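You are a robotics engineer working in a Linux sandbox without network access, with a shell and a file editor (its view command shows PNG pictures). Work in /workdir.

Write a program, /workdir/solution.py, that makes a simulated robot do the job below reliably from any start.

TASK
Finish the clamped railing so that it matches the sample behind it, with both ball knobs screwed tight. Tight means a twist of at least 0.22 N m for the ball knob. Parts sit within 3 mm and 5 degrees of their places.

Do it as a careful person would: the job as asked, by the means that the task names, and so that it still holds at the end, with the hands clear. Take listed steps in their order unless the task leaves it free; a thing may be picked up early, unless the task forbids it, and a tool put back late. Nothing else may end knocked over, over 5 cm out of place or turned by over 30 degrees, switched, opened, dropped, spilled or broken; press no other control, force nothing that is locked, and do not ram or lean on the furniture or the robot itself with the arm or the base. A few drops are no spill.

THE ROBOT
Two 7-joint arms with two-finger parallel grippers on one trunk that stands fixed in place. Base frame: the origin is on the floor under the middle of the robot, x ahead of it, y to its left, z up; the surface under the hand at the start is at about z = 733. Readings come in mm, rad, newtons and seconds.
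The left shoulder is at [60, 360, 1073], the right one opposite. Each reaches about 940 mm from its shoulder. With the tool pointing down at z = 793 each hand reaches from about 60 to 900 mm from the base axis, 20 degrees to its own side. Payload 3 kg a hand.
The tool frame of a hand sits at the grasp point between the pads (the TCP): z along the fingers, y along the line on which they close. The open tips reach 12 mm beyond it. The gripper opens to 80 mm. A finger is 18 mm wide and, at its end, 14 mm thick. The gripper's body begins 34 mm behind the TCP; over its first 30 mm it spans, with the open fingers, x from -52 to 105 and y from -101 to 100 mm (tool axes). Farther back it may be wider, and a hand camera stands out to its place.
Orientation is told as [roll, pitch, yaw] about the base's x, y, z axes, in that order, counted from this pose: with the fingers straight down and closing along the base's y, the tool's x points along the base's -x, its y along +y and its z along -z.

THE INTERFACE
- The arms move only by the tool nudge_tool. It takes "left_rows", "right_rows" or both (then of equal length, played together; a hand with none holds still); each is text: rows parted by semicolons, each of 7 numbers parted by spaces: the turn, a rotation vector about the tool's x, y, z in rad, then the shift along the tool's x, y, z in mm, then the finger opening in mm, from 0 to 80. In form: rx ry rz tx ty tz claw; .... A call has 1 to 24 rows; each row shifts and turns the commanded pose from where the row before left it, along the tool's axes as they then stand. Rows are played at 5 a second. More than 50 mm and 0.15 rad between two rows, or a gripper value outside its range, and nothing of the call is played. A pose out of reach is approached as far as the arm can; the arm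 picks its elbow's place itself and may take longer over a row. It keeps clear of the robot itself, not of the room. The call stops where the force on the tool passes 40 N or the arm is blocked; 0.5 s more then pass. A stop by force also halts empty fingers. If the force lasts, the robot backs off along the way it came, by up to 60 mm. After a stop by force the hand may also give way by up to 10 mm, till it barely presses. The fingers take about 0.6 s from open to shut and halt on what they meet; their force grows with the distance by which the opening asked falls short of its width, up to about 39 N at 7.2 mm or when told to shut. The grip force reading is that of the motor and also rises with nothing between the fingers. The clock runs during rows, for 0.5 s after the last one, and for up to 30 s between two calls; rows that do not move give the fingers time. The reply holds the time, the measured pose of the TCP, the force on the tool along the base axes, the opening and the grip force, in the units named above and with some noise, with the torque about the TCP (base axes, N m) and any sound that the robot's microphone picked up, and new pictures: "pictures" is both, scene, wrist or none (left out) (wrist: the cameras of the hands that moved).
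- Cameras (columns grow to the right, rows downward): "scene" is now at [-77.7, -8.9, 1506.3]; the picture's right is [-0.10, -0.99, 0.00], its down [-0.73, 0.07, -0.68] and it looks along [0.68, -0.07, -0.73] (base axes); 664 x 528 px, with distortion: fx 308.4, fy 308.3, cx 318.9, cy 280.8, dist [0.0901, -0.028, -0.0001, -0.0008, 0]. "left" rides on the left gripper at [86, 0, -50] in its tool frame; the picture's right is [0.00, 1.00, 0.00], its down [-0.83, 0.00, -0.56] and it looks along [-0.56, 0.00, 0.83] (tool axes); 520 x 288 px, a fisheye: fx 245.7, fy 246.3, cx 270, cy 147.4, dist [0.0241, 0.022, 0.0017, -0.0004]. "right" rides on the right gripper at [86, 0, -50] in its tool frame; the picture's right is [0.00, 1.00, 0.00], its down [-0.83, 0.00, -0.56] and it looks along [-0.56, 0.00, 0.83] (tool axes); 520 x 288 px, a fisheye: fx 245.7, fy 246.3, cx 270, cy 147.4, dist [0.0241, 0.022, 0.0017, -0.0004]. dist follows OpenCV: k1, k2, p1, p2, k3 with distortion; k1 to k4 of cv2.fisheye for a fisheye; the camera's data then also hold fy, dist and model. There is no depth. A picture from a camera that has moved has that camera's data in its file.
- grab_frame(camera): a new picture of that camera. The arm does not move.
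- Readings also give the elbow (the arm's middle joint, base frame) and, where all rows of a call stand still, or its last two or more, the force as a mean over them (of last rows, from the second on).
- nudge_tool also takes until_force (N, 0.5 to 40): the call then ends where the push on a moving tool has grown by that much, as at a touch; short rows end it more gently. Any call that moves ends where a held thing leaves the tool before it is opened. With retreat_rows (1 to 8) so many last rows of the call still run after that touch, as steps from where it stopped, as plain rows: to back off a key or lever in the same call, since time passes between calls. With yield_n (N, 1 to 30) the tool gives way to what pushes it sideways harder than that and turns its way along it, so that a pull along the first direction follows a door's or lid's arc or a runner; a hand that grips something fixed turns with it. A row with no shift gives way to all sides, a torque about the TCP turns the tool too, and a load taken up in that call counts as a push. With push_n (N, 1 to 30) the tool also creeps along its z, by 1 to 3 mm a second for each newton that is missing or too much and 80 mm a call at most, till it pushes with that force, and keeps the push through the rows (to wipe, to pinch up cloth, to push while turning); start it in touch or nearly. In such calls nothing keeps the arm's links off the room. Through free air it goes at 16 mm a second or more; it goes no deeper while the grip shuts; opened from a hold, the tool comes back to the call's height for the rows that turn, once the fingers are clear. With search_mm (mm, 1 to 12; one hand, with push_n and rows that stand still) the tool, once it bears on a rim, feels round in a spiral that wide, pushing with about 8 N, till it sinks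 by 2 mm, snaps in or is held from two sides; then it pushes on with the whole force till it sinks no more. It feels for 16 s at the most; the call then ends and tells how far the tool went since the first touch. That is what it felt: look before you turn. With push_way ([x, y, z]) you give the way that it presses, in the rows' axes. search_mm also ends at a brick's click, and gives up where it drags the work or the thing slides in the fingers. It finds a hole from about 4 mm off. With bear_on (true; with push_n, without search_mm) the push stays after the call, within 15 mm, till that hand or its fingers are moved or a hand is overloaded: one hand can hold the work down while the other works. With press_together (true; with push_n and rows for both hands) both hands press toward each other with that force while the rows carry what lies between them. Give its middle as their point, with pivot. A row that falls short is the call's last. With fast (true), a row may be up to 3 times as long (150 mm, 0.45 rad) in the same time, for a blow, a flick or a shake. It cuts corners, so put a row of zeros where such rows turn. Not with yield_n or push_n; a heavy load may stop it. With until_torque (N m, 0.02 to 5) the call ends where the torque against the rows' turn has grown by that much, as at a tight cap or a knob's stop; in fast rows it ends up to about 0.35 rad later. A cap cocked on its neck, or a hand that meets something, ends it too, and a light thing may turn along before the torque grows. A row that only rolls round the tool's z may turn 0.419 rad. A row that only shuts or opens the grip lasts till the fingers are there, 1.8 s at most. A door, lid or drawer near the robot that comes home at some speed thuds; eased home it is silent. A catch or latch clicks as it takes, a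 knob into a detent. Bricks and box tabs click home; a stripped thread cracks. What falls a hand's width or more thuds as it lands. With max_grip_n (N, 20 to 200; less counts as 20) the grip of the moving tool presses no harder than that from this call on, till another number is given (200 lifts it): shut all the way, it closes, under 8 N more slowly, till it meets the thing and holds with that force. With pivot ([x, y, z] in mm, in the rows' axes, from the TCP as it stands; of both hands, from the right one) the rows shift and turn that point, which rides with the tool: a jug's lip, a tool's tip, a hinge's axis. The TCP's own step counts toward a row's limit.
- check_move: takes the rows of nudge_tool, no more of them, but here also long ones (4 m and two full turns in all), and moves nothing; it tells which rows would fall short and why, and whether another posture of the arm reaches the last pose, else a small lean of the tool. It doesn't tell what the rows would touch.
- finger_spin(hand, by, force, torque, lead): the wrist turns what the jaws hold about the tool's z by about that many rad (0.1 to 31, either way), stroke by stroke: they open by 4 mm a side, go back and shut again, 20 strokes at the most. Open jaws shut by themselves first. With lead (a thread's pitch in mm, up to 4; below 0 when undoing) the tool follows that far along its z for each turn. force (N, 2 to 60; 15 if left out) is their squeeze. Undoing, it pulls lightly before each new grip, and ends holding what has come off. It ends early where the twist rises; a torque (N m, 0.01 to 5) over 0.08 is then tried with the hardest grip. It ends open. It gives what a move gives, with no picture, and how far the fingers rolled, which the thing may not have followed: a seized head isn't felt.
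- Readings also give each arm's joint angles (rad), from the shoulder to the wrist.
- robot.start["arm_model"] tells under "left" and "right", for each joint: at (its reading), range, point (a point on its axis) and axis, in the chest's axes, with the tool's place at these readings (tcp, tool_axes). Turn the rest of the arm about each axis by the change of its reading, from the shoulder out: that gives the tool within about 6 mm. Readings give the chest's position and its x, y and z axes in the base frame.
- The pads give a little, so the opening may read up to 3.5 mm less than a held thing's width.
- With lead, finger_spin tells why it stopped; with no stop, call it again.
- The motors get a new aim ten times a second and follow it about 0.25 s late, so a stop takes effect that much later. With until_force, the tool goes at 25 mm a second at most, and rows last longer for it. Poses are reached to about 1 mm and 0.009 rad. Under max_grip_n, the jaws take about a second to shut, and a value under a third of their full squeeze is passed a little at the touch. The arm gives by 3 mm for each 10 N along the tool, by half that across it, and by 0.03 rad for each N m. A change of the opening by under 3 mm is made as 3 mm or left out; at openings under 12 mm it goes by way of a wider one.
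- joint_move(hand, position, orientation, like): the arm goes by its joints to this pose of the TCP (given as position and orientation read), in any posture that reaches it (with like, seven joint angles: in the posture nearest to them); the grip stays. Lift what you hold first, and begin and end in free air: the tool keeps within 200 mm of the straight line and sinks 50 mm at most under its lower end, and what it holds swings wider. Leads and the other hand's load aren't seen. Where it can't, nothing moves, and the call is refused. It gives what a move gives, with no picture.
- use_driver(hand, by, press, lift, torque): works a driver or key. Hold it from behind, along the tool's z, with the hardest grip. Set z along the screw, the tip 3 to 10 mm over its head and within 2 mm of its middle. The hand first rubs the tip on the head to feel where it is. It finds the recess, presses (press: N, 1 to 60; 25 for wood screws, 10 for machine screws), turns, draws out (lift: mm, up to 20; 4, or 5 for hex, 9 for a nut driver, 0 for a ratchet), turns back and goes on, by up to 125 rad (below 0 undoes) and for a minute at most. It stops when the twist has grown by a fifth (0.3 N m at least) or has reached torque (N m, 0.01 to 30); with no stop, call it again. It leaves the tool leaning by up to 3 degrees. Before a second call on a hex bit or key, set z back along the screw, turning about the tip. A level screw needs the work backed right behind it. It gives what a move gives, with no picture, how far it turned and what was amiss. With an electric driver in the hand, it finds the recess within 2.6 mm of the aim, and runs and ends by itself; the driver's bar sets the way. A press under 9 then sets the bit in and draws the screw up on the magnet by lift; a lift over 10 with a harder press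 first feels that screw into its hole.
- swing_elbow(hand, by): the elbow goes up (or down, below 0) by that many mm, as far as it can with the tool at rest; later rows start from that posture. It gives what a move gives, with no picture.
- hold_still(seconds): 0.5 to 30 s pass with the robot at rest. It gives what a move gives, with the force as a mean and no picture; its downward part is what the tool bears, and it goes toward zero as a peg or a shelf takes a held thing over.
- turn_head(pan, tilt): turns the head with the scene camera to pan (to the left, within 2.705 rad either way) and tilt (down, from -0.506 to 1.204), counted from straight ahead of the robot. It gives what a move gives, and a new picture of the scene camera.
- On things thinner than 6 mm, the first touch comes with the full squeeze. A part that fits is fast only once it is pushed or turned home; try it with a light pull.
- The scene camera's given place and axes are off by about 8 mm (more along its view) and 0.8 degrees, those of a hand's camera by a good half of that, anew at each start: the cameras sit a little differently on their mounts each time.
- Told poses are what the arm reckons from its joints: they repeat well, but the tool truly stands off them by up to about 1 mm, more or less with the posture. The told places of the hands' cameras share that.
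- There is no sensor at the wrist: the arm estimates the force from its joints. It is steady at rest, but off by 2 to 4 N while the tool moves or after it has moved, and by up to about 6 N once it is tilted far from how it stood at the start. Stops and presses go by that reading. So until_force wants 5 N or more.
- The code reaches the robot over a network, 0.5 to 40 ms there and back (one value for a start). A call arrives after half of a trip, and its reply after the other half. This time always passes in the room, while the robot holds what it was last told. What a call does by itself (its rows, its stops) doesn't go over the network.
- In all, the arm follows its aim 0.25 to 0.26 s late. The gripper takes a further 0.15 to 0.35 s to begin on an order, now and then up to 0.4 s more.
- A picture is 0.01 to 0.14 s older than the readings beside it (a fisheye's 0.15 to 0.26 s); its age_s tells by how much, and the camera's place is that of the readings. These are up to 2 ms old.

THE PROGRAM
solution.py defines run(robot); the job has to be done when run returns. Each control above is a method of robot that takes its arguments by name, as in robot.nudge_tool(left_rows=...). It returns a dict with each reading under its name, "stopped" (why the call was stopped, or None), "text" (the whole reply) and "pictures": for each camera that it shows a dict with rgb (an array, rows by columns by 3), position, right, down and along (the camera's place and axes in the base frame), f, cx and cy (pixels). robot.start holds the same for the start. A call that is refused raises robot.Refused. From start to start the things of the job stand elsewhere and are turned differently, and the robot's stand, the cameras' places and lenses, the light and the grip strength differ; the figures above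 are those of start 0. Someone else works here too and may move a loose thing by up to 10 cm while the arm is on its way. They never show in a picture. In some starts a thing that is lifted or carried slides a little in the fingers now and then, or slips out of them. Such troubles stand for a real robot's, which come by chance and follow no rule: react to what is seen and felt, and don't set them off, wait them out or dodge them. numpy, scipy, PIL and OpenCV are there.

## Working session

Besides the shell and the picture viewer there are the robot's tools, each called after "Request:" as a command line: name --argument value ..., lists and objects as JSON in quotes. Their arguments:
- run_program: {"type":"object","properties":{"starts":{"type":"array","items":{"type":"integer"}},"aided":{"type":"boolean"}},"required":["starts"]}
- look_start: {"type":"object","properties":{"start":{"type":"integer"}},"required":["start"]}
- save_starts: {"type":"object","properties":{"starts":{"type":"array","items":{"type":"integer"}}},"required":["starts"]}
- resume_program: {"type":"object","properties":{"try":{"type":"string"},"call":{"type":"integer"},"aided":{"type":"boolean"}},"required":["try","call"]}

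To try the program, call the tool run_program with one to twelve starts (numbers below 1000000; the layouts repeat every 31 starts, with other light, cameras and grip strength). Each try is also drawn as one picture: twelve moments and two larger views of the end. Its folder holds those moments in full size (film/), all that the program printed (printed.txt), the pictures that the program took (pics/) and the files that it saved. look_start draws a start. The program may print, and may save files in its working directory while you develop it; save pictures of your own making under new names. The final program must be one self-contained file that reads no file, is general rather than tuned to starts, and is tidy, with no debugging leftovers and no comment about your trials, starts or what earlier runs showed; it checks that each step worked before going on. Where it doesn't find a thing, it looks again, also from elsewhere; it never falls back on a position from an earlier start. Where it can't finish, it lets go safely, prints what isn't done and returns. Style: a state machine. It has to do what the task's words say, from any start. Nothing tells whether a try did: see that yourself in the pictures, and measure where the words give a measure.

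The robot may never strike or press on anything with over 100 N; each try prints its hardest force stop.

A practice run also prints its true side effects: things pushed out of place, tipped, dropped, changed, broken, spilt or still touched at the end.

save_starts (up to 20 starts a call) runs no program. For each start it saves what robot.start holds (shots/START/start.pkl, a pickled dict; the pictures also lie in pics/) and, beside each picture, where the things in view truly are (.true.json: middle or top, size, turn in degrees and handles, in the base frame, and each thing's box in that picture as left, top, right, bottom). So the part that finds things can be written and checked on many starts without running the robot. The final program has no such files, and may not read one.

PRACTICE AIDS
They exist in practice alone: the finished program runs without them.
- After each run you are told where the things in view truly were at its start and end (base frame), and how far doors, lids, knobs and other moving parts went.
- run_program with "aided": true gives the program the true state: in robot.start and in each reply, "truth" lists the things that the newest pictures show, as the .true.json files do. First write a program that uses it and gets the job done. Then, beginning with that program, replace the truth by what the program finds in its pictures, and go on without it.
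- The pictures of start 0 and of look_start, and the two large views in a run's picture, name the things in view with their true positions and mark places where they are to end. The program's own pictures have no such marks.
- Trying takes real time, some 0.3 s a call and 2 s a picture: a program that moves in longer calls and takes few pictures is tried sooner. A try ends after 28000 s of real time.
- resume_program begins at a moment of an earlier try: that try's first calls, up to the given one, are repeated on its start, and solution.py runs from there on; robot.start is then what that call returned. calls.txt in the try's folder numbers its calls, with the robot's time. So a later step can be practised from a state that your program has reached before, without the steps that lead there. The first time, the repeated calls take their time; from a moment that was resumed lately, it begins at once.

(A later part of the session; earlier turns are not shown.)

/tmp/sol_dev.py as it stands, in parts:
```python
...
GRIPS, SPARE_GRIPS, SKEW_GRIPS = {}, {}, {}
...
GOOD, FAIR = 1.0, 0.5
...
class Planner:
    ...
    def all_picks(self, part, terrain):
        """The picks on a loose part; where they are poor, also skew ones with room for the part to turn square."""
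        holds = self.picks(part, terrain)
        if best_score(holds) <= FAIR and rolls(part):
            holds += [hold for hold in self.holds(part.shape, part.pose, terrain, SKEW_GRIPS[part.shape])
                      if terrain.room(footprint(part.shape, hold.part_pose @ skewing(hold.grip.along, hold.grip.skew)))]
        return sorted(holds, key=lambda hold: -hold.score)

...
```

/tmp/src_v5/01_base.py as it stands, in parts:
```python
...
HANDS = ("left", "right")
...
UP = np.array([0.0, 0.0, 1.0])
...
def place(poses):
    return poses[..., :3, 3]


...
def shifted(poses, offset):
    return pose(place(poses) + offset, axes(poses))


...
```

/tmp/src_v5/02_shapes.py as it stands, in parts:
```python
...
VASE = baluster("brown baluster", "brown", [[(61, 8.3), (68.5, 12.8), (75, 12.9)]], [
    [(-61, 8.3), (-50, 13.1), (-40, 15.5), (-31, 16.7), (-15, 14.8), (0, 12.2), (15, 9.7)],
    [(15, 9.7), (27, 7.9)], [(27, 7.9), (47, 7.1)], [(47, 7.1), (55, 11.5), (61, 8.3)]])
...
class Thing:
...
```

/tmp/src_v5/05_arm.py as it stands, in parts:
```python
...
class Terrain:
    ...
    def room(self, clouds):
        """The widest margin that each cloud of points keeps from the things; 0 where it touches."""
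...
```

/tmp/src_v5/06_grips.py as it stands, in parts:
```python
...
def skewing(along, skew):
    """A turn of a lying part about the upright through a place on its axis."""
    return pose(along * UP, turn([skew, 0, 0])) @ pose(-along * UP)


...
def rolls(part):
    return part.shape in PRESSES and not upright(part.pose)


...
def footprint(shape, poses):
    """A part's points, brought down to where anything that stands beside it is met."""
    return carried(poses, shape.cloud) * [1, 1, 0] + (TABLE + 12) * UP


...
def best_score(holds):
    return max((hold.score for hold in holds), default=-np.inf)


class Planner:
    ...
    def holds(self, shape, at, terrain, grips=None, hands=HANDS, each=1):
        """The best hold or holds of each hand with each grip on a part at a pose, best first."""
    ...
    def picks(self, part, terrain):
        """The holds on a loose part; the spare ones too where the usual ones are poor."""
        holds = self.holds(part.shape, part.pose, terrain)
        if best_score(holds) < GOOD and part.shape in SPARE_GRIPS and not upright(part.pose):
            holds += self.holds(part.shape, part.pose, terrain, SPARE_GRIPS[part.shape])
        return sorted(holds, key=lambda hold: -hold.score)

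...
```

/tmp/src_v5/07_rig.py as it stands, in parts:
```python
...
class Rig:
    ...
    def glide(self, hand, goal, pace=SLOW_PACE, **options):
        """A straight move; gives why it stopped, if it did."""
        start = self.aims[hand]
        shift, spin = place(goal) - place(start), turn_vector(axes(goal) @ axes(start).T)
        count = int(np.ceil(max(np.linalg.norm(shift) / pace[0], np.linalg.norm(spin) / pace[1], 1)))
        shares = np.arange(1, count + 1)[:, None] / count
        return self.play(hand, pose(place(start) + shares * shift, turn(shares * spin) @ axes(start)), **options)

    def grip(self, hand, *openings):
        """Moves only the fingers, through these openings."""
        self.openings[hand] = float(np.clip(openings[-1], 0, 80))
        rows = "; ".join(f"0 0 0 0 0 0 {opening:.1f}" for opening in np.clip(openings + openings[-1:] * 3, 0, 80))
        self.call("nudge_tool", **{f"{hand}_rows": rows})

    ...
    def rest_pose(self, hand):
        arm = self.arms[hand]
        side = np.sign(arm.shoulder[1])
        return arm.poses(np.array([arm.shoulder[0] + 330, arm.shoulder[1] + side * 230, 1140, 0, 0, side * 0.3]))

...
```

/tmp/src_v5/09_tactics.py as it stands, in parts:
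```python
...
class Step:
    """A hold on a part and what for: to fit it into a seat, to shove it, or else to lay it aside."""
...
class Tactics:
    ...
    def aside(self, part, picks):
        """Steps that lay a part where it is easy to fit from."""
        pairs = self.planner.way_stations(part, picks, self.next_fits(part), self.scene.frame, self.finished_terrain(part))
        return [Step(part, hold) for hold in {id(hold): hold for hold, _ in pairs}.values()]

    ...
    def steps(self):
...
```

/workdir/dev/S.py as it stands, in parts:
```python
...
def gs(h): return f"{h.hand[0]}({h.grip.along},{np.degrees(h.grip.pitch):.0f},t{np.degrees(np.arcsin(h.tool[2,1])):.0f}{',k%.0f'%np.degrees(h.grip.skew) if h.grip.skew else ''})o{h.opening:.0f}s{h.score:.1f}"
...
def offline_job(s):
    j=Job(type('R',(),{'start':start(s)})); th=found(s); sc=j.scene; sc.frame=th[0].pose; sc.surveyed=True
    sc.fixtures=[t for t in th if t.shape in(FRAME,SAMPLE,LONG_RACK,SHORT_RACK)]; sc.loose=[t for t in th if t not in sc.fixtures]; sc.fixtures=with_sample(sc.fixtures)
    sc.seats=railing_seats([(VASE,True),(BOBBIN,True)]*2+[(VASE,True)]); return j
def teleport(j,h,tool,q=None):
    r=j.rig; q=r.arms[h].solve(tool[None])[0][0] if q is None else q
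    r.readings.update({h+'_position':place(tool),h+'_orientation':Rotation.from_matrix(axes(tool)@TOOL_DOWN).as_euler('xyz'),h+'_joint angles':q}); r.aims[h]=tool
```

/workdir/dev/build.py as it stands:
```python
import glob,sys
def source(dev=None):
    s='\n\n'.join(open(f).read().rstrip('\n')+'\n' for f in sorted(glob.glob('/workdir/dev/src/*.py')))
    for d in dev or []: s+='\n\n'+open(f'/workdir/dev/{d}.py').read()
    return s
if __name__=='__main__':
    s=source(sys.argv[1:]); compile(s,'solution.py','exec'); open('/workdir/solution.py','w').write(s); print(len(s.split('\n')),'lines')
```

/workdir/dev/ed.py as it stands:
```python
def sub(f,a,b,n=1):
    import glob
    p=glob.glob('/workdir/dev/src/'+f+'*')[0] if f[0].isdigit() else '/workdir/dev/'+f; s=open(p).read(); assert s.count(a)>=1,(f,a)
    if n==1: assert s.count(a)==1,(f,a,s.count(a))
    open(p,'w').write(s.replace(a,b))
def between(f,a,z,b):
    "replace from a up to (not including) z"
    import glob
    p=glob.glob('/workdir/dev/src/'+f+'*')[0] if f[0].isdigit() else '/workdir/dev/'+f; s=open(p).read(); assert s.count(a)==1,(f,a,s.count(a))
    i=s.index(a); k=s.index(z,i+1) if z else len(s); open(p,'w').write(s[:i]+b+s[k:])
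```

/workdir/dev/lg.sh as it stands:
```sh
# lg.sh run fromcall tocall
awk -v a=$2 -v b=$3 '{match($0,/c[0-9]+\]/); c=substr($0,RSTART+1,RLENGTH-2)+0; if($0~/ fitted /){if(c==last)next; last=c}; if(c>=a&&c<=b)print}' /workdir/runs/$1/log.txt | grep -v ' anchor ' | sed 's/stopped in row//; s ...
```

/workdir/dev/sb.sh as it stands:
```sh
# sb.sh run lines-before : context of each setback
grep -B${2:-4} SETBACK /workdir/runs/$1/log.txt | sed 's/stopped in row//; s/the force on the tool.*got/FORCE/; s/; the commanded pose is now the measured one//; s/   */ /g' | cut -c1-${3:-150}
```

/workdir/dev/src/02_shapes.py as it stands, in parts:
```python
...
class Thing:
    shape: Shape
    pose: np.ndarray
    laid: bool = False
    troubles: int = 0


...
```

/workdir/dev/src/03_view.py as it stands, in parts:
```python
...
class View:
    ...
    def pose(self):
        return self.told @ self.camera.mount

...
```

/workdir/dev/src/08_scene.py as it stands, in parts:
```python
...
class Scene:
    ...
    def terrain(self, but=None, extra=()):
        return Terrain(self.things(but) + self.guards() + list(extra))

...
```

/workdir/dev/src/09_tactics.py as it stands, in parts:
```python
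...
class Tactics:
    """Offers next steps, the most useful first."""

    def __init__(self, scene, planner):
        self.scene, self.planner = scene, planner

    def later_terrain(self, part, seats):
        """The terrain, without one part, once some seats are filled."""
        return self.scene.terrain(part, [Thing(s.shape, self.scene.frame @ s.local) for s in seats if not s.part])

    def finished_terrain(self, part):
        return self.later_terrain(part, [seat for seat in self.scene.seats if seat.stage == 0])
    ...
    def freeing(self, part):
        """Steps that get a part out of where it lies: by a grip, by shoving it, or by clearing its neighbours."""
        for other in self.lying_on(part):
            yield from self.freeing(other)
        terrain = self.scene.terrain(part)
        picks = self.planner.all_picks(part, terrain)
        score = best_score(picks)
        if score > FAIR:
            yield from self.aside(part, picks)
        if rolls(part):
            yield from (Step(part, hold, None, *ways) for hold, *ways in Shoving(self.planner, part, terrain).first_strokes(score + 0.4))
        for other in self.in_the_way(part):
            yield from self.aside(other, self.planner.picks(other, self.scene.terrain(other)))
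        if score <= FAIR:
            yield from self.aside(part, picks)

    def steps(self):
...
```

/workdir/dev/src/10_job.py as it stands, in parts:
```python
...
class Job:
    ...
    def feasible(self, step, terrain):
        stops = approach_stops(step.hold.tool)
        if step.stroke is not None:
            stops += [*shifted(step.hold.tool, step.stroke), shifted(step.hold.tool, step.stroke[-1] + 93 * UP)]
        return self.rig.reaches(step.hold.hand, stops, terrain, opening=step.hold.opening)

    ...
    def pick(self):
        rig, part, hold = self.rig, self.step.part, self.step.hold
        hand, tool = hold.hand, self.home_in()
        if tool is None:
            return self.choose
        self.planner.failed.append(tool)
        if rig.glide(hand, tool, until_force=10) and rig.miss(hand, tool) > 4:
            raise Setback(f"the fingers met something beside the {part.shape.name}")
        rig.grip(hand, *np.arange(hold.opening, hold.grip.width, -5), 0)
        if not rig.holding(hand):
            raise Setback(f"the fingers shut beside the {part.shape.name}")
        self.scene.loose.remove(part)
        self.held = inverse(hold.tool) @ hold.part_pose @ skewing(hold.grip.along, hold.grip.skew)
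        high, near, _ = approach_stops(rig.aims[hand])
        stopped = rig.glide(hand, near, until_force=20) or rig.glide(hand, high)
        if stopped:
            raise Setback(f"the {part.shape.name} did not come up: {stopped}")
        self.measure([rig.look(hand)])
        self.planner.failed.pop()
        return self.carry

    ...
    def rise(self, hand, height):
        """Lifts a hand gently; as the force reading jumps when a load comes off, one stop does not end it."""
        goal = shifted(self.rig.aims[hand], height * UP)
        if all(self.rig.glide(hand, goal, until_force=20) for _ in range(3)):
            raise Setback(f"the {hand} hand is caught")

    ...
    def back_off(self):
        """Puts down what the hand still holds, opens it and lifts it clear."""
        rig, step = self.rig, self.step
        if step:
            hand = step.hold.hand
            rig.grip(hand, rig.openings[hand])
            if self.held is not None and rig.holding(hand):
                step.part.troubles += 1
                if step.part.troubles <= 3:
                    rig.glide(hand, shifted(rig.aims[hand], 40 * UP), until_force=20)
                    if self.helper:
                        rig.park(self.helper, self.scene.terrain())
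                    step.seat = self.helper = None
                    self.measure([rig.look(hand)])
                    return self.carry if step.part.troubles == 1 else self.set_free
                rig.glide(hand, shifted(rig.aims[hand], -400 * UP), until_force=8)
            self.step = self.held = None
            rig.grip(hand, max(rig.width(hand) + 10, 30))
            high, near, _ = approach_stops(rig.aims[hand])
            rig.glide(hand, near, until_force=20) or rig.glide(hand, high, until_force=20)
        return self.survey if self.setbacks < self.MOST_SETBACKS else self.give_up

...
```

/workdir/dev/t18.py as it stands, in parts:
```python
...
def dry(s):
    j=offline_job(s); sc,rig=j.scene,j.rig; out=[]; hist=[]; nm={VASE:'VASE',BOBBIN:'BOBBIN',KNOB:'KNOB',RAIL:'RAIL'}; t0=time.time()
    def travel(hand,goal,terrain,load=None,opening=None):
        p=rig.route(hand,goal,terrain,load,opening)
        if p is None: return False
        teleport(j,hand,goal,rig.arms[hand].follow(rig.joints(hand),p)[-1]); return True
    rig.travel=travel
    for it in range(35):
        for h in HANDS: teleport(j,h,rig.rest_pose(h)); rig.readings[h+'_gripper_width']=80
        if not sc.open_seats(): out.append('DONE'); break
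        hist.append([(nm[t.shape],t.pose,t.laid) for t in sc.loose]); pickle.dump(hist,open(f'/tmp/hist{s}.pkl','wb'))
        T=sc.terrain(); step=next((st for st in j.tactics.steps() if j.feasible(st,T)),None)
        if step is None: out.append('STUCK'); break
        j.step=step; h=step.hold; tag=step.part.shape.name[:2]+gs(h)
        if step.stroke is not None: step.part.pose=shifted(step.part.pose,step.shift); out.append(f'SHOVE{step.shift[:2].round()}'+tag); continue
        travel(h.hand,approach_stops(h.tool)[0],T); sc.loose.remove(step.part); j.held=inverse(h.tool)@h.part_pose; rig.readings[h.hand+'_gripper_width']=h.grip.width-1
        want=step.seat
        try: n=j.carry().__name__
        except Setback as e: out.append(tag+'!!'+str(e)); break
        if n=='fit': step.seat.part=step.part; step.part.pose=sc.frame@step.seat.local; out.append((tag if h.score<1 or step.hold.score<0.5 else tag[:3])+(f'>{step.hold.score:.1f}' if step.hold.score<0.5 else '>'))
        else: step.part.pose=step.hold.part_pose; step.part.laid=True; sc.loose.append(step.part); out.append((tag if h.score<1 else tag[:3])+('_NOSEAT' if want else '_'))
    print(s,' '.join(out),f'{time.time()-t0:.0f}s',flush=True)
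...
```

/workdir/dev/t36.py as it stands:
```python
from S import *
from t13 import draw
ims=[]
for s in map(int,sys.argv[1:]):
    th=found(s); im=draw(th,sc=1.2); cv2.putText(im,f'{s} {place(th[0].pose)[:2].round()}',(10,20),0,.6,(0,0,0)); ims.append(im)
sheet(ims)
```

```bash
cd /workdir; grep -h -A0 "lower ->" runs/019*/log.txt runs/021*/log.txt | awk '{print $NF}' | sort -n | awk '{printf "%s ",$1}'; echo; bash dev/sb.sh 021_start10 8 200 | head -60
```

```text
-3.1 -3.0 -2.9 -2.9 -2.8 -2.7 -2.7 -2.6 -2.6 -2.6 -2.5 -2.5 -2.5 -2.5 -2.4 -2.4 -2.4 -2.4 -2.3 -2.1 -2.0 -2.0 -2.0 -2.0 -2.0 -2.0 -1.9 -1.9 -1.9 -1.7 -1.7 -1.7 -1.6 -1.6 -1.6 -1.6 -1.5 -1.4 -1.4 -1.4 -1.4 -1.4 -1.4 -1.3 -1.3 -1.3 -1.3 -1.3 -1.2 -1.2 -1.2 -1.2 -1.2 -1.0 -1.0 -1.0 -0.9 -0.9 -0.9 -0.9 -0.9 -0.9 -0.9 -0.8 -0.8 -0.8 -0.8 -0.8 -0.7 -0.7 -0.7 -0.7 -0.7 -0.7 -0.7 -0.7 -0.7 -0.6 -0.6 -0.6 -0.6 -0.6 -0.6 -0.6 -0.6 -0.6 -0.6 -0.6 -0.5 -0.5 -0.5 -0.5 -0.5 -0.5 -0.5 -0.5 -0.5 -0.5 -0.5 -0.4 -0.4 -0.4 -0.4 -0.4 -0.4 -0.4 -0.4 -0.4 -0.4 -0.4 -0.4 -0.4 -0.4 -0.4 -0.4 -0.4 -0.3 -0.3 -0.3 -0.3 -0.3 -0.3 -0.3 -0.3 -0.3 -0.3 -0.3 -0.3 -0.3 -0.3 -0.3 -0.3 -0.3 -0.2 -0.2 -0.2 -0.2 -0.2 -0.2 -0.2 -0.2 -0.2 -0.1 -0.1 -0.1 -0.1 -0.1 -0.1 -0.1 -0.1 -0.1 -0.1 -0.1 -0.1 -0.1 -- -- -- -- -- -- -- -- -- -- -- -- -- -- -- -- -- -- -- -- -- -- -- -- -- -- -- -- -- -- -- -- -- -- -- -- -- -- -- -- -- -- -- -- -- -- -- -- -- -- -- -- -- -- -- -- -- -- -- -- -- -- -- -- -- -- -- -- -- -- -- -- -- -- -- -- -- -- -- -- -- -- -- -- -- -- -- -- -- -- -- -- -- -- -- -- -- -- -- -- -- -- -- -- -- -- -- -- -- -- -- -- -- -- -- -- -- -- -- -- -- -- -- -- -- -- -- -- -- -- -- -- -- -- -- -- -- -- -- -- -- -- -- -- -- -- -- -- -- -- -- -- -- -- -- -- -- -- -- -- -- -- -- -- -- -- -- -- -- -- -- -- -- -- -- -- -- -- -- -- -- -- -- --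 -- -- -- -- -- -- -- -- -- -- -- -- -- -- -- -- -- -- -- -- -- -- -- -- -- -- -- -- -- -- -- -- -- -- -- -- -- -- -- -- -- -- -- -- -- -- -- -- -- -- -- -- -- -- -- -- -- -- -- -- -- -- -- -- -- -- -- -- -- -- -- -- -- -- -- -- -- -- -- -- -- -- -- -- -- -- -- -- -- -- -- -- -- -- -- -- -- -- -- -- -- -- -- -- -- -- -- -- -- -- -- -- -- -- -- -- -- -- -- -0.0 -0.0 -0.0 0.0 0.0 0.0 0.0 0.0 0.1 0.1 0.1 0.1 0.1 0.1 0.1 0.1 0.1 0.1 0.1 0.2 0.2 0.2 0.2 0.2 0.2 0.2 0.2 0.2 0.3 0.3 0.3 0.3 0.3 0.3 0.3 0.3 0.3 0.3 0.3 0.3 0.3 0.3 0.3 0.3 0.4 0.4 0.5 0.5 0.5 0.5 0.6 0.6 0.6 0.6 0.6 0.6 0.7 0.7 0.8 0.9 0.9 1.0 1.0 1.0 1.2 1.3 1.3 1.3 1.3 1.4 1.5 1.9 2.0 2.6 3.3 3.6 4.0 5.5 5.5 5.5 6.0 6.2 6.3 6.3 6.4 6.5 6.5 6.7 6.8 6.8 6.9 7.0 7.1 7.1 7.1 7.2 7.3 7.3 7.3 7.3 7.3 7.4 7.5 7.5 7.6 7.7 7.7 7.8 7.8 7.9 8.0 8.0 8.0 8.1 8.2 8.2 8.3 8.4 8.4 8.5 8.5 8.7 8.7 9.2 10.0 11.1 11.9 12.8 12.8 12.9 13.0 13.0 13.1 13.2 13.2 13.3 13.4 13.4 13.6 13.6 13.8 14.0 14.1 14.2 14.2 14.3 14.4 14.5 16.4 
[896s c352] fit#392 fitted KNOB [113, 114] sup 0.12 n 5 err 1.0 moved [ 1. -0.5 2.8] 3.1
[896s c352] fit#393 fitted KNOB [113, 114] sup 0.29 n 10 err 1.3 moved [ 4.7 -1.3 3.7] 6.2
[896s c352] fit#394 fitted KNOB [113, 114] sup 0.23 n 9 err 0.9 moved [ 1.7 -0.4 3.9] 4.4
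[896s c352] fit#395 fitted KNOB [113, 114] sup 0.33 n 12 err 0.7 moved [ 8. -2.2 3.9] 9.2
[896s c352] fit#396 fitted KNOB [113, 114] sup 0.27 n 9 err 0.8 moved [-0.6 0.4 3.5] 3.8
[900s c354] nudge_tool left {'until_force': 10} -> 5 (left hand): FORCE [691.6 172.8 987.1] F [-0.7 0.6 1.4] w 37.4 
[900s c354] lower -> 14.5
[908s c355] nudge_tool left {'push_n': 10, 'search_mm': 5} -> 2 (left hand): it sank and bears again, or is held from two sides [691.2 177.6 982.5] F [0.2 0. 2. ] w 37.4 
[910s c356] SETBACK the ball knob does not go into its place
--
[1060s c423] finger_spin left {'by': 14, 'force': 15, 'torque': 0.35, 'lead': 1.25} -> the jaws are shut, and hold nothing [684.9 149.9 986.9] F [-1. 0.6 0.2] w 0.0 0.0 
[1062s c424] finger_spin left {'by': 14, 'force': 15, 'torque': 0.35, 'lead': 1.25} -> the jaws are shut, and hold nothing [684.9 149.9 986.9] F [-1. 0.6 0.2] w 0.0 0.0 
[1064s c425] finger_spin left {'by': 14, 'force': 15, 'torque': 0.35, 'lead': 1.25} -> the jaws are shut, and hold nothing [684.9 149.9 986.9] F [-1.1 0.6 0. ] w 0.0 0.0 
[1066s c426] finger_spin left {'by': 14, 'force': 15, 'torque': 0.35, 'lead': 1.25} -> the jaws are shut, and hold nothing [684.9 149.9 986.9] F [-1. 0.7 0.1] w 0.0 0.0 
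[1068s c427] finger_spin left {'by': 14, 'force': 15, 'torque': 0.35, 'lead': 1.25} -> the jaws are shut, and hold nothing [684.9 149.9 986.9] F [-1.1 0.6 0.1] w 0.0 0.0 
[1075s c432] fit#616 anchor FRAME [136] sup 0.88 n 14 err 1.0 moved [-0.2 0.3 0. ] 0.4
[1075s c432] fit#617 anchor FRAME [137] sup 0.00 n 0 err 1.0 moved [-0.1 -0. -0. ] 0.1
[1075s c432] fit#618 confirm KNOB [136, 137] sup 0.00 n 0 err 2.0 moved [-0. 0. -0.] 0.0
[1075s c432] SETBACK the ball knob does not sit in its place
```

```bash
cd /workdir; bash dev/lg.sh 021_start10 322 425 170 | grep -v "fit#" | head -70
```

```text
[844s c322] left {'push_n': 10, 'search_mm': 5} -> 2: SANK [690.7 177.9 984. ] F [-5.3 3.1 2.3] w 37.4 
[850s c327] left {'until_force': 10} -> 6: FORCE [691. 177.7 983.5] F [-1.5 4.4 1.5] w 37.4 
[850s c327] lower -> 9.2
[858s c328] left {'push_n': 10, 'search_mm': 5} -> 2: SANK [690.9 177.7 983.5] F [0.2 1.6 1.2] w 37.4 
[863s c333] left {'until_force': 10} -> 5: FORCE [695.1 175.4 987.9] F [-1.2 1.5 0.1] w 37.4 
[863s c333] lower -> 14.1
[870s c334] left {'push_n': 10, 'search_mm': 5} -> 2: SANK [691.1 178. 983.2] F [-1.4 1.8 2. ] w 37.4 
[876s c339] left {'until_force': 10} -> 5: FORCE [688.5 177.3 987.6] F [-0.4 0.9 1.4] w 37.4 
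[876s c339] lower -> 14.4
[882s c340] left {'push_n': 10, 'search_mm': 5} -> 2: SANK [690.6 178. 983.2] F [-3.5 2. 3.1] w 37.4 
[887s c345] left {'until_force': 10} -> 5: FORCE [691.2 177.7 983. ] F [-2.7 -0.7 1.6] w 37.4 
[887s c345] lower -> 10.0
[892s c346] left {'push_n': 10, 'search_mm': 5} -> 2: SANK [691.2 177.7 982.9] F [-0.7 1.1 1.7] w 37.4 
[900s c354] left {'until_force': 10} -> 5: FORCE [691.6 172.8 987.1] F [-0.7 0.6 1.4] w 37.4 
[900s c354] lower -> 14.5
[908s c355] left {'push_n': 10, 'search_mm': 5} -> 2: SANK [691.2 177.6 982.5] F [0.2 0. 2. ] w 37.4 
[910s c356] SETBACK the ball knob does not go into its place
[910s c356] BACK_OFF
[920s c361] CARRY
[925s c362] LAY_DOWN ball knob [ 690.7 180.1 1036.6] l(0,90,t0)o62s2.5 
[928s c365] left {'until_force': 8} -> 8: FORCE [581.8 196.6 763.2] F [-0.5 1.2 0.9] w 37.4 
[928s c365] lower -> 3.3
[935s c369] CHOOSE
[938s c371] PICK ball knob [581.6 197.8 760.8] l(0,90,t-0)o63s2.8 seat 
[957s c381] CARRY
[960s c382] FIT ball knob [580.6 199.1 858.7] l(0,90,t-0)o62s2.5 seat 
[971s c389] left {'until_force': 10} -> 5: FORCE [690.6 176.2 988.8] F [-0.9 1. 0.4] w 37.4 
[971s c389] lower -> 13.8
[978s c390] left {'push_n': 10, 'search_mm': 5} -> 2: SANK [690.3 178. 984.2] F [-1.1 1.6 2.6] w 37.4 
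[984s c395] left {'until_force': 10} -> 5: FORCE [690.5 177.3 985.7] F [-0.1 3.5 -0.5] w 37.0 
[984s c395] lower -> 11.1
[991s c396] left {'push_n': 10, 'search_mm': 5} -> 2: SANK [688.9 178.4 984.4] F [-0.1 0.2 1.4] w 37.0 
[998s c404] left {'until_force': 10} -> 5: FORCE [695.4 175.1 988.1] F [-0.4 1.5 0.6] w 37.0 
[998s c404] lower -> 14.2
[1007s c405] left {'push_n': 10, 'search_mm': 5} -> 2: SANK [690.7 177.9 983. ] F [-4.6 1.1 2.6] w 37.4 
[1028s c417] lower -> 5.5
[1028s c417] SCREW
[1050s c418] finger_spin left {'by': 14, 'force': 15, 'torque': 0.35, 'lead': 1.25} -> the grip shut on nothing [684.9 149.9 986.9] F [-1. 0.6 0.2] w 0.0 1.553 
[1052s c419] finger_spin left {'by': 14, 'force': 15, 'torque': 0.35, 'lead': 1.25} -> the jaws are shut, and hold nothing [684.9 149.9 986.9] F [-1. 0.6 0. ] w 0.0 0.0 
[1054s c420] finger_spin left {'by': 14, 'force': 15, 'torque': 0.35, 'lead': 1.25} -> the jaws are shut, and hold nothing [684.9 149.9 986.9] F [-1.1 0.7 0. ] w 0.0 0.0 
[1056s c421] finger_spin left {'by': 14, 'force': 15, 'torque': 0.35, 'lead': 1.25} -> the jaws are shut, and hold nothing [684.9 149.9 986.9] F [-1. 0.7 0. ] w 0.0 0.0 
[1058s c422] finger_spin left {'by': 14, 'force': 15, 'torque': 0.35, 'lead': 1.25} -> the jaws are shut, and hold nothing [684.9 149.9 986.9] F [-1.1 0.6 0.1] w 0.0 0.0 
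[1060s c423] finger_spin left {'by': 14, 'force': 15, 'torque': 0.35, 'lead': 1.25} -> the jaws are shut, and hold nothing [684.9 149.9 986.9] F [-1. 0.6 0.2] w 0.0 0.0 
[1062s c424] finger_spin left {'by': 14, 'force': 15, 'torque': 0.35, 'lead': 1.25} -> the jaws are shut, and hold nothing [684.9 149.9 986.9] F [-1. 0.6 0.2] w 0.0 0.0 
[1064s c425] finger_spin left {'by': 14, 'force': 15, 'torque': 0.35, 'lead': 1.25} -> the jaws are shut, and hold nothing [684.9 149.9 986.9] F [-1.1 0.6 0. ] w 0.0 0.0 
```

```bash
cd /workdir/dev; cat > /tmp/e2.py <<'EOF'
import sys; sys.path.insert(0,'/workdir/dev')
from ed import *
sub('02','''    troubles: int = 0
''','''    shoves: int = 0
    troubles: int = 0
''')
sub('09','''        score = best_score(picks)
        if score > FAIR:
            yield from self.aside(part, picks)
''','''        score = best_score(picks)
        good_enough = score > FAIR or part.shoves >= self.MOST_SHOVES
        if good_enough:
            yield from self.aside(part, picks)
''')
sub('09','''        if score <= FAIR:
            yield from self.aside(part, picks)
''','''        if not good_enough:
            yield from self.aside(part, picks)
''')
sub('09','''    """Offers next steps, the most useful first."""
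''','''    """Offers next steps, the most useful first."""
    MOST_SHOVES = 7
''')
sub('10','''        self.planner.failed.append(tool)
        rig.glide(hand, shifted(tool, 5 * UP), until_force=15)
''','''        self.planner.failed.append(tool)
        part.shoves += 1
        rig.glide(hand, shifted(tool, 5 * UP), until_force=15)
''')
sub('10','''                    rig.glide(hand, shifted(rig.aims[hand], 40 * UP), until_force=20)
''','''                    self.rise(hand, 40)
''')
sub('t18.py',"out.append(f'SHOVE","step.part.shoves+=1; out.append(f'SHOVE")
sub('t18.py',"        j.step=step; h=step.hold;","        if os.environ.get('V'): print('  ',out[-1:],f'{time.time()-t0:.0f}s',flush=True)\n        j.step=step; h=step.hold;")
EOF
python3 /tmp/e2.py; export OMP_NUM_THREADS=1 OPENBLAS_NUM_THREADS=1; (V=1 timeout 500 python3 t18.py 27 > /tmp/o1 2>&1 &) ; V=1 timeout 500 python3 t18.py 1 2>&1; cat /tmp/o1; python3 t36.py 27 25 1 8
```

```text
   [] 28s
   ['brl>'] 33s
   ['brl_'] 38s
   ['brr>'] 46s
   ['ter>'] 53s
1 brl> brl_ brr> ter> ter> STUCK 59s
   [] 3s
   ['brl(-71,0,t0)o34s0.9_'] 26s
   ['SHOVE[-3. 24.]brl(-31,-14,t2)o0s1.4'] 48s
```

View /workdir/dev/a.png

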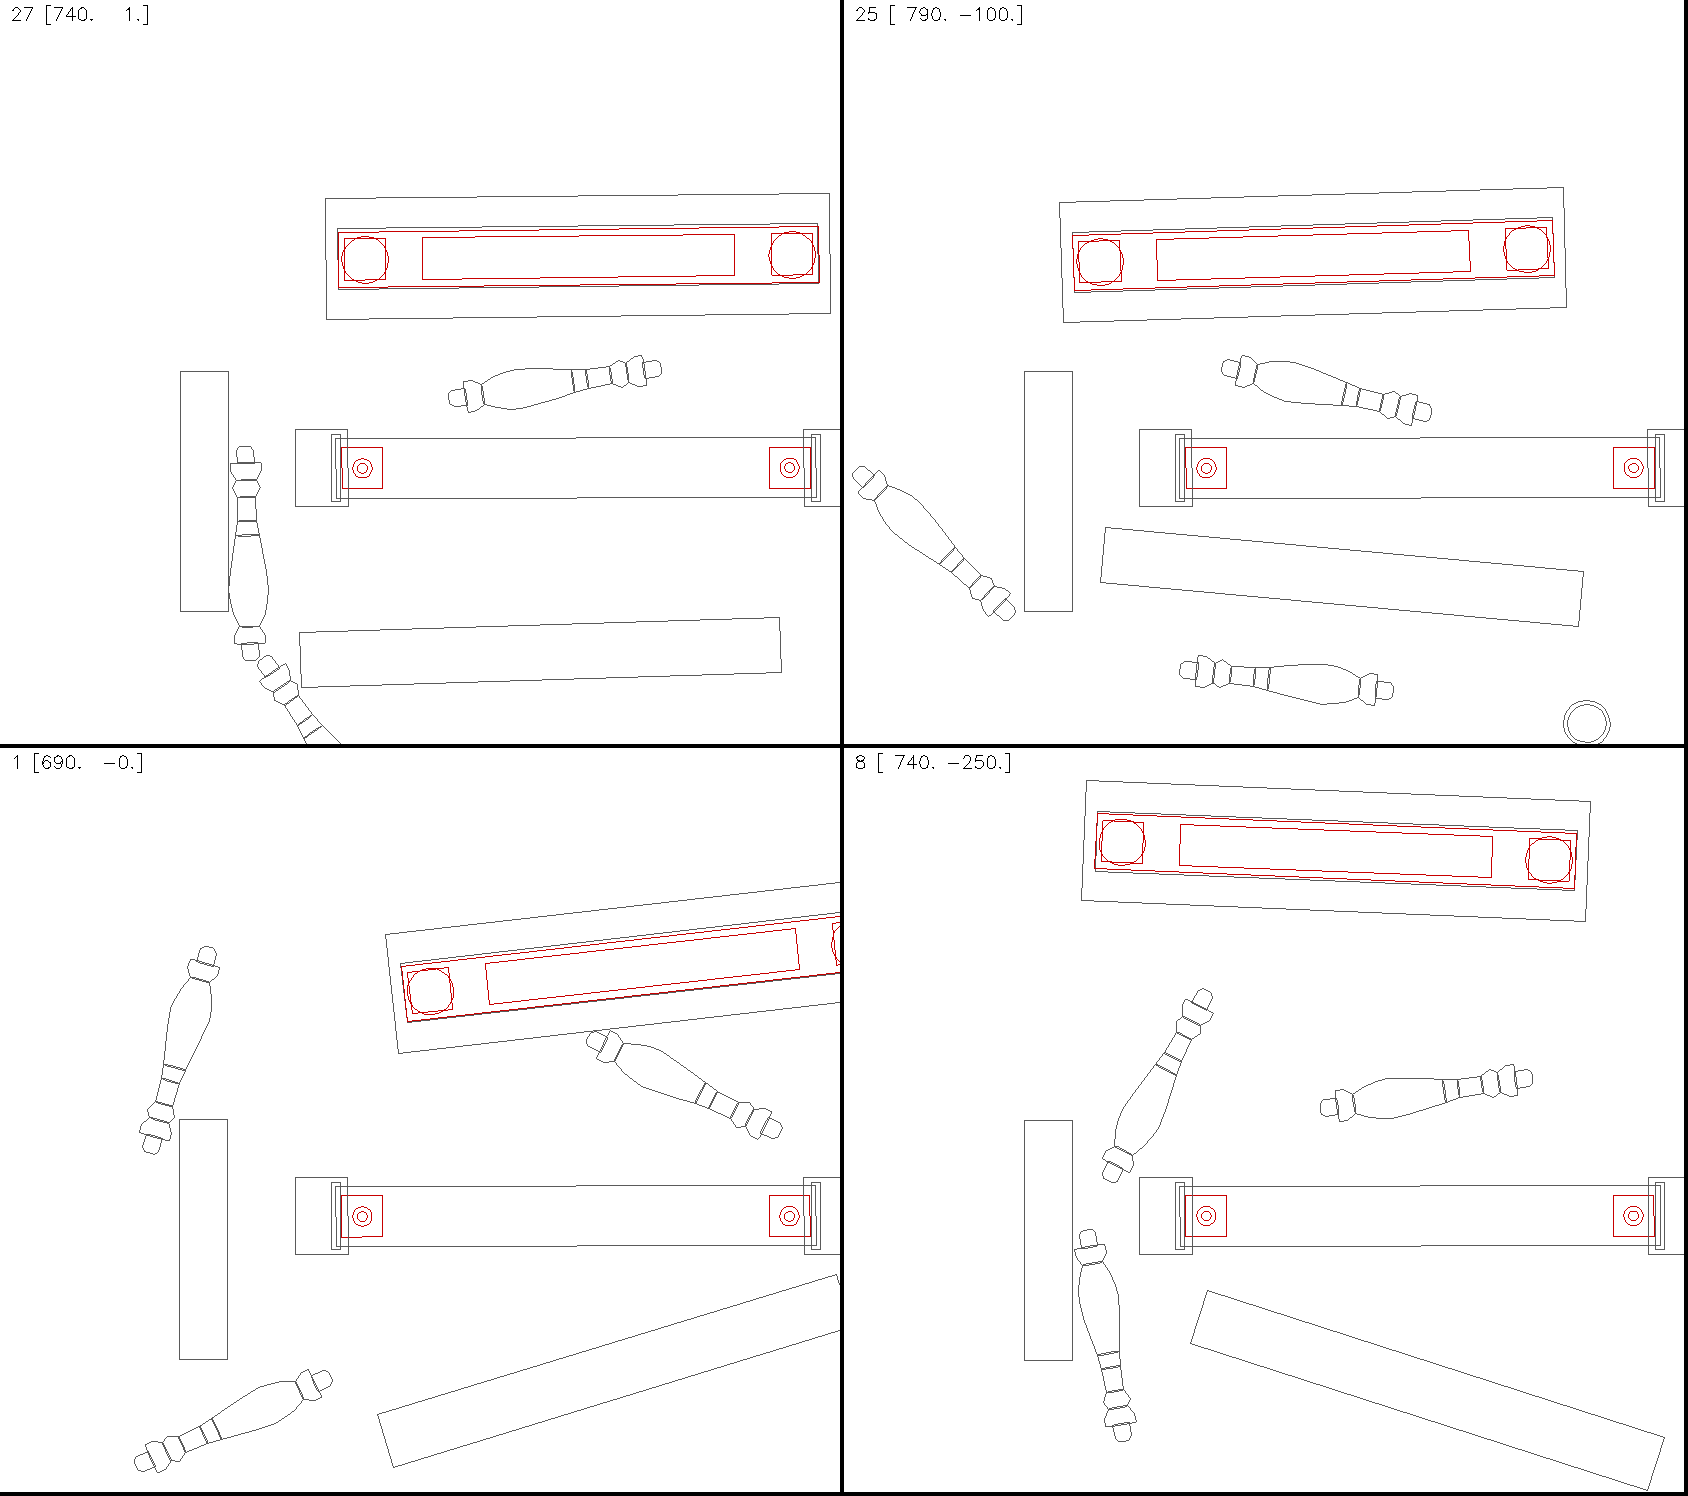

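```bash
cd /workdir/dev; cat t36.py; cat t37.py; cat t44.py
```

```text
from S import *
from t13 import draw
ims=[]
for s in map(int,sys.argv[1:]):
    th=found(s); im=draw(th,sc=1.2); cv2.putText(im,f'{s} {place(th[0].pose)[:2].round()}',(10,20),0,.6,(0,0,0)); ims.append(im)
sheet(ims)
from S import *
s=int(sys.argv[1]); j=offline_job(s); sc,rig=j.scene,j.rig
for h in HANDS: teleport(j,h,rig.rest_pose(h))
part=max([t for t in sc.loose if t.shape is VASE],key=lambda t:t.pose[0,3]); sc.loose=[t for t in sc.loose if t is part or t.shape is BOBBIN]; T=sc.terrain(part)
S_=Shoving(j.planner,part,T); print(place(part.pose),S_.ways)
f=lambda p:(str(int(np.clip(p*2+4,0,9))) if p>-9 else 'x')
for r in range(int(sys.argv[2]),int(sys.argv[3])):
    line=''
    for d in range(int(sys.argv[4]),int(sys.argv[5]),2):
        if S_.jam((d,r))>S_.jam((0,0)): line+=' .   '; continue
        k=best_score(j.planner.picks(Thing(VASE,S_.moved((d,r))),T))
        line+=''.join(f(S_.along(np.array([(d,r),(d+a,r+b)]))[1].max()) for a,b in((1,0),(0,-1)))+('/'+f(k)+' ' if k>-9 else '   ')
    print(f'{r:3d}',line)
from S import *
rng=np.random.default_rng(0)
prof=VASE.edges[:,0]; zs=np.arange(-89,90); R=np.array([np.hypot(*prof[np.abs(prof[:,2]-z)<2.1][:,:2].T).max(initial=0) for z in zs])
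for s in map(int,sys.argv[1:]):
    j=offline_job(s); sc=j.scene; P=j.planner
    part=max((p for p in sc.loose if p.shape is VASE),key=lambda p:p.pose[0,3]+(p.pose[1,3]<0)*100*(s==1)); sc.loose=[p for p in sc.loose if p is part or p.shape is BOBBIN]
    ter=sc.terrain(part); out=[]; cnt=np.zeros(4,int)
    for b in range(30):
        N=6000; al=rng.uniform(-88,88,N); pi=rng.uniform(-1.1,1.1,N); ti=rng.uniform(-.55,.55,N); bk=rng.uniform(2,8,N); sk=rng.uniform(-.6,.6,N)*(b%2); fl=rng.integers(0,2,N)*np.pi
        z=0*al
        T=spun_level(part.pose)@pose(np.stack([z,z,al],1),yawed(ti)@turn(np.stack([sk,z,z],1))@turn(np.stack([z,-np.pi/2-pi,z],1))@yawed(np.pi+fl))@pose(np.stack([z,z,-bk],1))
        T=off_table(T); T=T[T[:,2,2]<-.4] if 0 else T
        pts=carried(inverse(T)@part.pose,VASE.skin); m=(np.abs(pts[...,0])<10.5)&(pts[...,2]<12); w=(np.abs(pts[...,1])*m).max(1)
        F=finger_cloud(0)[None]+np.sign(finger_cloud(1)[:,1])[None,:,None]*(w[:,None,None]+2)*np.array([0,1,0])
        Fw=F@np.swapaxes(axes(T),1,2)+place(T)[:,None]; fr=np.minimum(ter.room(Fw),Fw[...,2].min(1)-TABLE); k=np.flatnonzero(fr>=1); cnt[0]+=len(k)
        B=carried(T[k],BODY_CLOUD); br=np.minimum(ter.room(B),B[...,2].min(1)-TABLE); ok=br>=1; k=k[ok]; br=br[ok]; cnt[1]+=len(k)
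        ok=np.array([not((pts[i]>HAND_BODY[:,:1]-2)&(pts[i]<HAND_BODY[:,1:]+2)).all(-1).any() for i in k],bool); k=k[ok]; br=br[ok]
        if not len(k): continue
        for h in HANDS:
            arm=P.arms[h]; q,sl=arm.solve(T[k]); lr=ter.link_room(arm.links(q))
            for i,b_,s_,l_ in zip(k,br,sl,lr):
                if s_>0.02 and l_>0: out.append((min(fr[i],b_,l_/2)-abs(sk[i])*.01,abs(sk[i])>0,f'{h[0]} along {al[i]:.0f} pitch {np.degrees(pi[i]):.0f} tilt {np.degrees(ti[i]):.0f} back {bk[i]:.0f} skew {np.degrees(sk[i]):.0f} flip {fl[i]:.0f} fing {fr[i]:.1f} body {b_:.1f} slack {s_:.2f} link {l_:.0f}'))
    print(s,cnt,len(out))
    for q in(0,1):
        for o in sorted([o for o in out if o[1]==q],reverse=True)[:6]: print('  ',o[2])
```

```bash
cd /workdir/dev; cat > t46.py <<'EOF'
from S import *
s=int(sys.argv[1]); j=offline_job(s); sc,rig=j.scene,j.rig
for h in HANDS: teleport(j,h,rig.rest_pose(h)); rig.readings[h+'_gripper_width']=80
part=max((p for p in sc.loose if p.shape is VASE),key=lambda p:p.pose[0,3]+(p.pose[1,3]<0)*100*(s==1)); T=sc.terrain(part)
print(place(part.pose))
P=j.planner
print('picks',[gs(h) for h in P.picks(part,T)])
hs=P.holds(VASE,part.pose,T,SKEW_GRIPS[VASE])
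for h in hs: print(gs(h),T.room(footprint(VASE,h.part_pose@skewing(h.grip.along,h.grip.skew))),T.room(footprint(VASE,h.part_pose)),j.feasible(Step(part,h),sc.terrain()))
EOF
export OMP_NUM_THREADS=1 OPENBLAS_NUM_THREADS=1; python3 t46.py 1; timeout 300 python3 t44.py 1
```

```text
[799.44 -90.37 748.64]
picks []
r(-31,0,t-16,k-20)o43s-0.9 0.0 0.0 True
r(-31,0,t-9,k-32)o51s-1.2 0.0 0.0 True
r(0,-15,t-16,k-20)o45s-1.9 0.0 0.0 True
1 [50873   384     0     0] 30
   r along -7 pitch -8 tilt 11 back 8 skew -32 flip 3 fing 6.1 body 7.0 slack 0.22 link 24
   r along 3 pitch -9 tilt 9 back 7 skew -26 flip 3 fing 5.8 body 4.0 slack 0.18 link 20
   r along 8 pitch -12 tilt 9 back 6 skew -29 flip 3 fing 4.7 body 4.0 slack 0.09 link 22
   r along -19 pitch -1 tilt 11 back 7 skew -29 flip 3 fing 4.9 body 4.0 slack 0.39 link 15
   r along -23 pitch 1 tilt 9 back 5 skew -31 flip 3 fing 4.4 body 4.0 slack 0.33 link 14
   r along -15 pitch -3 tilt 10 back 5 skew -32 flip 3 fing 4.2 body 4.0 slack 0.29 link 17
```

```bash
cd /workdir/dev; cat > /tmp/e3.py <<'EOF'
import sys; sys.path.insert(0,'/workdir/dev')
from ed import *
sub('06','''        """The picks on a loose part; where they are poor, also skew ones with room for the part to turn square."""
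        holds = self.picks(part, terrain)
        if best_score(holds) <= FAIR and rolls(part):
            holds += [hold for hold in self.holds(part.shape, part.pose, terrain, SKEW_GRIPS[part.shape])
                      if terrain.room(footprint(part.shape, hold.part_pose @ skewing(hold.grip.along, hold.grip.skew)))]
''','''        """The picks on a loose part; where they are poor, also skew ones, best with room for the part to turn square."""
        holds = self.picks(part, terrain)
        if best_score(holds) <= FAIR and rolls(part):
            for hold in self.holds(part.shape, part.pose, terrain, SKEW_GRIPS[part.shape]):
                square = footprint(part.shape, hold.part_pose @ skewing(hold.grip.along, hold.grip.skew))
                holds.append(hold if terrain.room(square) else replace(hold, score=hold.score - 0.7))
''')
EOF
python3 /tmp/e3.py; cat > t47.py <<'EOF'
from S import *
import cProfile,pstats,signal
s=int(sys.argv[1]); j=offline_job(s); sc,rig=j.scene,j.rig
for h in HANDS: teleport(j,h,rig.rest_pose(h)); rig.readings[h+'_gripper_width']=80
hist=pickle.load(open(f'/tmp/hist{s}.pkl','rb'))[int(sys.argv[2])]
sc.loose=[Thing(getattr(sol_dev,n),p,l) for n,p,l in hist]
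T=sc.terrain(); t0=time.time()
for st in j.tactics.steps():
    t1=time.time(); f=j.feasible(st,T); print(f'{t1-t0:.0f}',st.part.shape.name,place(st.part.pose),gs(st.hold),st.shift,f,f'{time.time()-t1:.1f}',flush=True)
    if f: break
EOF
export OMP_NUM_THREADS=1 OPENBLAS_NUM_THREADS=1; (timeout 200 python3 t18.py 1 >/tmp/o1 2>&1 &); timeout 200 python3 t47.py 27 -1 | head -50; cat /tmp/o1
```

```text
35 brown baluster [821.74 105.16 748.37] l(37,-14,t2)o0s0.5 [-7.68 11.    0.  ] False 0.2
35 brown baluster [821.74 105.16 748.37] l(37,-14,t2)o0s0.6 [-5.94 -0.87  0.  ] True 0.1
   ['SHOVE[ 4. 13.]brl(37,-14,t2)o0s0.6'] 113s
   ['SHOVE[6. 1.]brl(37,-14,t2)o0s0.6'] 146s
```

```bash
cd /workdir/dev; pkill -f t18.py; export OMP_NUM_THREADS=1 OPENBLAS_NUM_THREADS=1; (timeout 400 python3 t18.py 1 >/tmp/o2 2>&1 &); python3 - <<'EOF'
import pickle,numpy as np
for h in pickle.load(open('/tmp/hist27.pkl','rb')): print([(n,p[:2,3].round().tolist()) for n,p,l in h if n=='VASE'])
EOF
timeout 400 python3 t37.py 27 -6 7 -26 20; cat /tmp/o2
```

```text
[('VASE', [508.0, 212.0]), ('VASE', [810.0, 19.0]), ('VASE', [669.0, 274.0])]
[('VASE', [508.0, 212.0]), ('VASE', [810.0, 19.0]), ('VASE', [569.0, 401.0])]
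[('VASE', [508.0, 212.0]), ('VASE', [807.0, 42.0]), ('VASE', [569.0, 401.0])]
[('VASE', [508.0, 212.0]), ('VASE', [806.0, 91.0]), ('VASE', [569.0, 401.0])]
[('VASE', [508.0, 212.0]), ('VASE', [812.0, 92.0]), ('VASE', [569.0, 401.0])]
[('VASE', [508.0, 212.0]), ('VASE', [816.0, 104.0]), ('VASE', [569.0, 401.0])]
[('VASE', [508.0, 212.0]), ('VASE', [822.0, 105.0]), ('VASE', [569.0, 401.0])]
[('VASE', [508.0, 212.0]), ('VASE', [816.0, 104.0]), ('VASE', [569.0, 401.0])]
[810.2   18.57 748.37] [[  1.74 -11.87   0.  ]
 [ -5.94  -0.87   0.  ]]
 -6  .    .    .    .    .    .   x2/6 xx/6 xx/5 xx   xx   xx   xx    .    .    .    .    .    .    .    .    .    .   
 -5  .    .    .    .    .    .   xx/6 xx/5 xx/5 4x   xx   xx   52   xx    .    .    .    .    .    .    .    .    .   
 -4  .    .    .    .    .    .   xx/6 xx/5 xx/5 54   xx   xx   65   xx   xx   xx    .    .    .    .    .    .    .   
 -3  .    .    .    .    .    .   xx/6 xx/5 xx/3 6x   64   xx   76   64   xx   xx   xx   xx    .    .    .    .    .   
 -2  .    .    .    .    .    .   xx/6 xx/5 xx   64   76   3x   77   76   4x   xx   xx   5x   xx   xx    .   xx    .   
 -1  .    .    .    .    .    .   x1/5 xx/5 xx   75   76   55   77   77   55   x3   6x   74   x3   xx   xx   xx   xx   
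  0  .    .    .    .    .    .    .    .   xx   76   77   66   67   77   66   64   76   77   x5   xx   xx   xx   xx   
  1  .    .    .    .    .    .    .    .    .   76   77   77   67   87   77   75   77   77   x6   xx   xx   xx   xx   
  2  .    .    .    .    .    .    .    .    .    .    .   87   77   88   77   77   87   67   3x   xx   xx   xx   xx   
  3  .    .    .    .    .    .    .    .    .    .    .    .    .   88   77   87   88   67   xx   xx   xx   xx   xx   
  4  .    .    .    .    .    .    .    .    .    .    .    .    .    .   88   88   88   67   5x   xx   xx   xx   xx   
  5  .    .    .    .    .    .    .    .    .    .    .    .    .    .    .    .   88   77   66   xx   xx   xx   xx   
  6  .    .    .    .    .    .    .    .    .    .    .    .    .    .    .    .    .    .   66   xx   xx   xx    .   
```

```bash
cd /workdir/dev; export OMP_NUM_THREADS=1 OPENBLAS_NUM_THREADS=1; sed 's/planner.picks/planner.all_picks/' t37.py > t37b.py; (timeout 550 python3 t37b.py 25 -8 7 -26 14 > /tmp/o3 &) ; timeout 550 python3 t37b.py 27 -6 7 -18 20; sleep 20; cat /tmp/o3 /tmp/o2
```

```text
[810.2   18.57 748.37] [[  1.74 -11.87   0.  ]
 [ -5.94  -0.87   0.  ]]
 -6  .    .   x2/6 xx/6 xx/5 xx   xx   xx   xx    .    .    .    .    .    .    .    .    .    .   
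 -5  .    .   xx/6 xx/5 xx/5 4x   xx   xx   52   xx    .    .    .    .    .    .    .    .    .   
 -4  .    .   xx/6 xx/5 xx/5 54   xx   xx   65   xx   xx   xx    .    .    .    .    .    .    .   
 -3  .    .   xx/6 xx/5 xx/3 6x   64   xx   76   64   xx   xx   xx   xx    .    .    .    .    .   
 -2  .    .   xx/6 xx/5 xx   64   76   3x   77   76   4x   xx   xx   5x   xx   xx    .   xx    .   
 -1  .    .   x1/5 xx/5 xx   75   76   55   77   77   55   x3   6x   74   x3   xx   xx   xx   xx   
  0  .    .    .    .   xx   76   77   66   67   77   66   64   76   77   x5   xx   xx   xx   xx   
  1  .    .    .    .    .   76   77   77   67   87   77   75   77   77/0 x6   xx   xx   xx   xx   
  2  .    .    .    .    .    .    .   87   77   88   77   77   87   67   3x   xx   xx   xx   xx   
  3  .    .    .    .    .    .    .    .    .   88   77   87   88   67   xx   xx/0 xx   xx   xx   
  4  .    .    .    .    .    .    .    .    .    .   88   88   88   67   5x   xx   xx   xx   xx   
  5  .    .    .    .    .    .    .    .    .    .    .    .   88   77   66   xx   xx   xx   xx   
  6  .    .    .    .    .    .    .    .    .    .    .    .    .    .   66   xx   xx   xx    .   
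[855.2  -21.93 748.61] [[ -2.66 -11.7    0.  ]
 [ -5.85   1.33   0.  ]]
 -8  .    .    .    .    .    .    .    .    .    .    .    .    .    .    .    .   xx   3x   xx   xx   
 -7  .    .    .    .    .    .    .    .    .    .    .    .    .    .    .   xx   xx   4x   xx   5x   
 -6  .    .    .    .    .    .    .    .    .    .    .    .    .    .   xx   xx   6x   55   xx   6x   
 -5  .    .    .    .    .    .    .    .    .    .    .    .    .   xx   xx   6x   75   66/2 5x   76   
 -4  .    .    .    .    .    .    .    .    .    .    .    .   xx   xx   4x   74   86/1 56   64   77   
 -3  .    .    .    .    .    .    .    .    .    .    .   xx   xx   4x   7x   86   87   66   76    .   
 -2  .    .    .    .    .    .    .    .    .    .   xx   xx   xx   6x   85   87   87   76    .    .   
 -1  .    .    .    .    .    .    .    .    .   xx   xx   xx   xx   75   87   87   87    .    .    .   
  0  .    .    .    .    .    .    .    .   xx   xx   xx   xx   xx   76   87   77    .    .    .    .   
  1 77/5 75/4 76/4 66/4 x3/4  .    .   xx   xx   xx   xx   xx   xx   76   76    .    .    .    .    .   
  2 88/5 76/4 77/4 77/5 54/4 xx/4 xx   xx   xx   xx   xx   xx   xx   75    .    .    .    .    .    .   
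  3 88/6 77/5 77/5 77/5 65/5  .    .   xx   xx   xx/0 xx/0 xx    .    .    .    .    .    .    .    .   
  4 78/6  .    .    .    .    .    .    .   xx/0 xx/1 xx/0  .    .    .    .    .    .    .    .    .   
  5  .    .    .    .    .    .    .    .   xx/2 xx/2  .    .    .    .    .    .    .    .    .    .   
  6  .    .    .    .    .    .    .    .    .    .    .    .    .    .    .    .    .    .    .    .   
1 brr(-31,0,t-16,k-20)o43s-1.6_ brl> brl> brl_ brl> ter> ter> tol> bar> bal> DONE 40s
```

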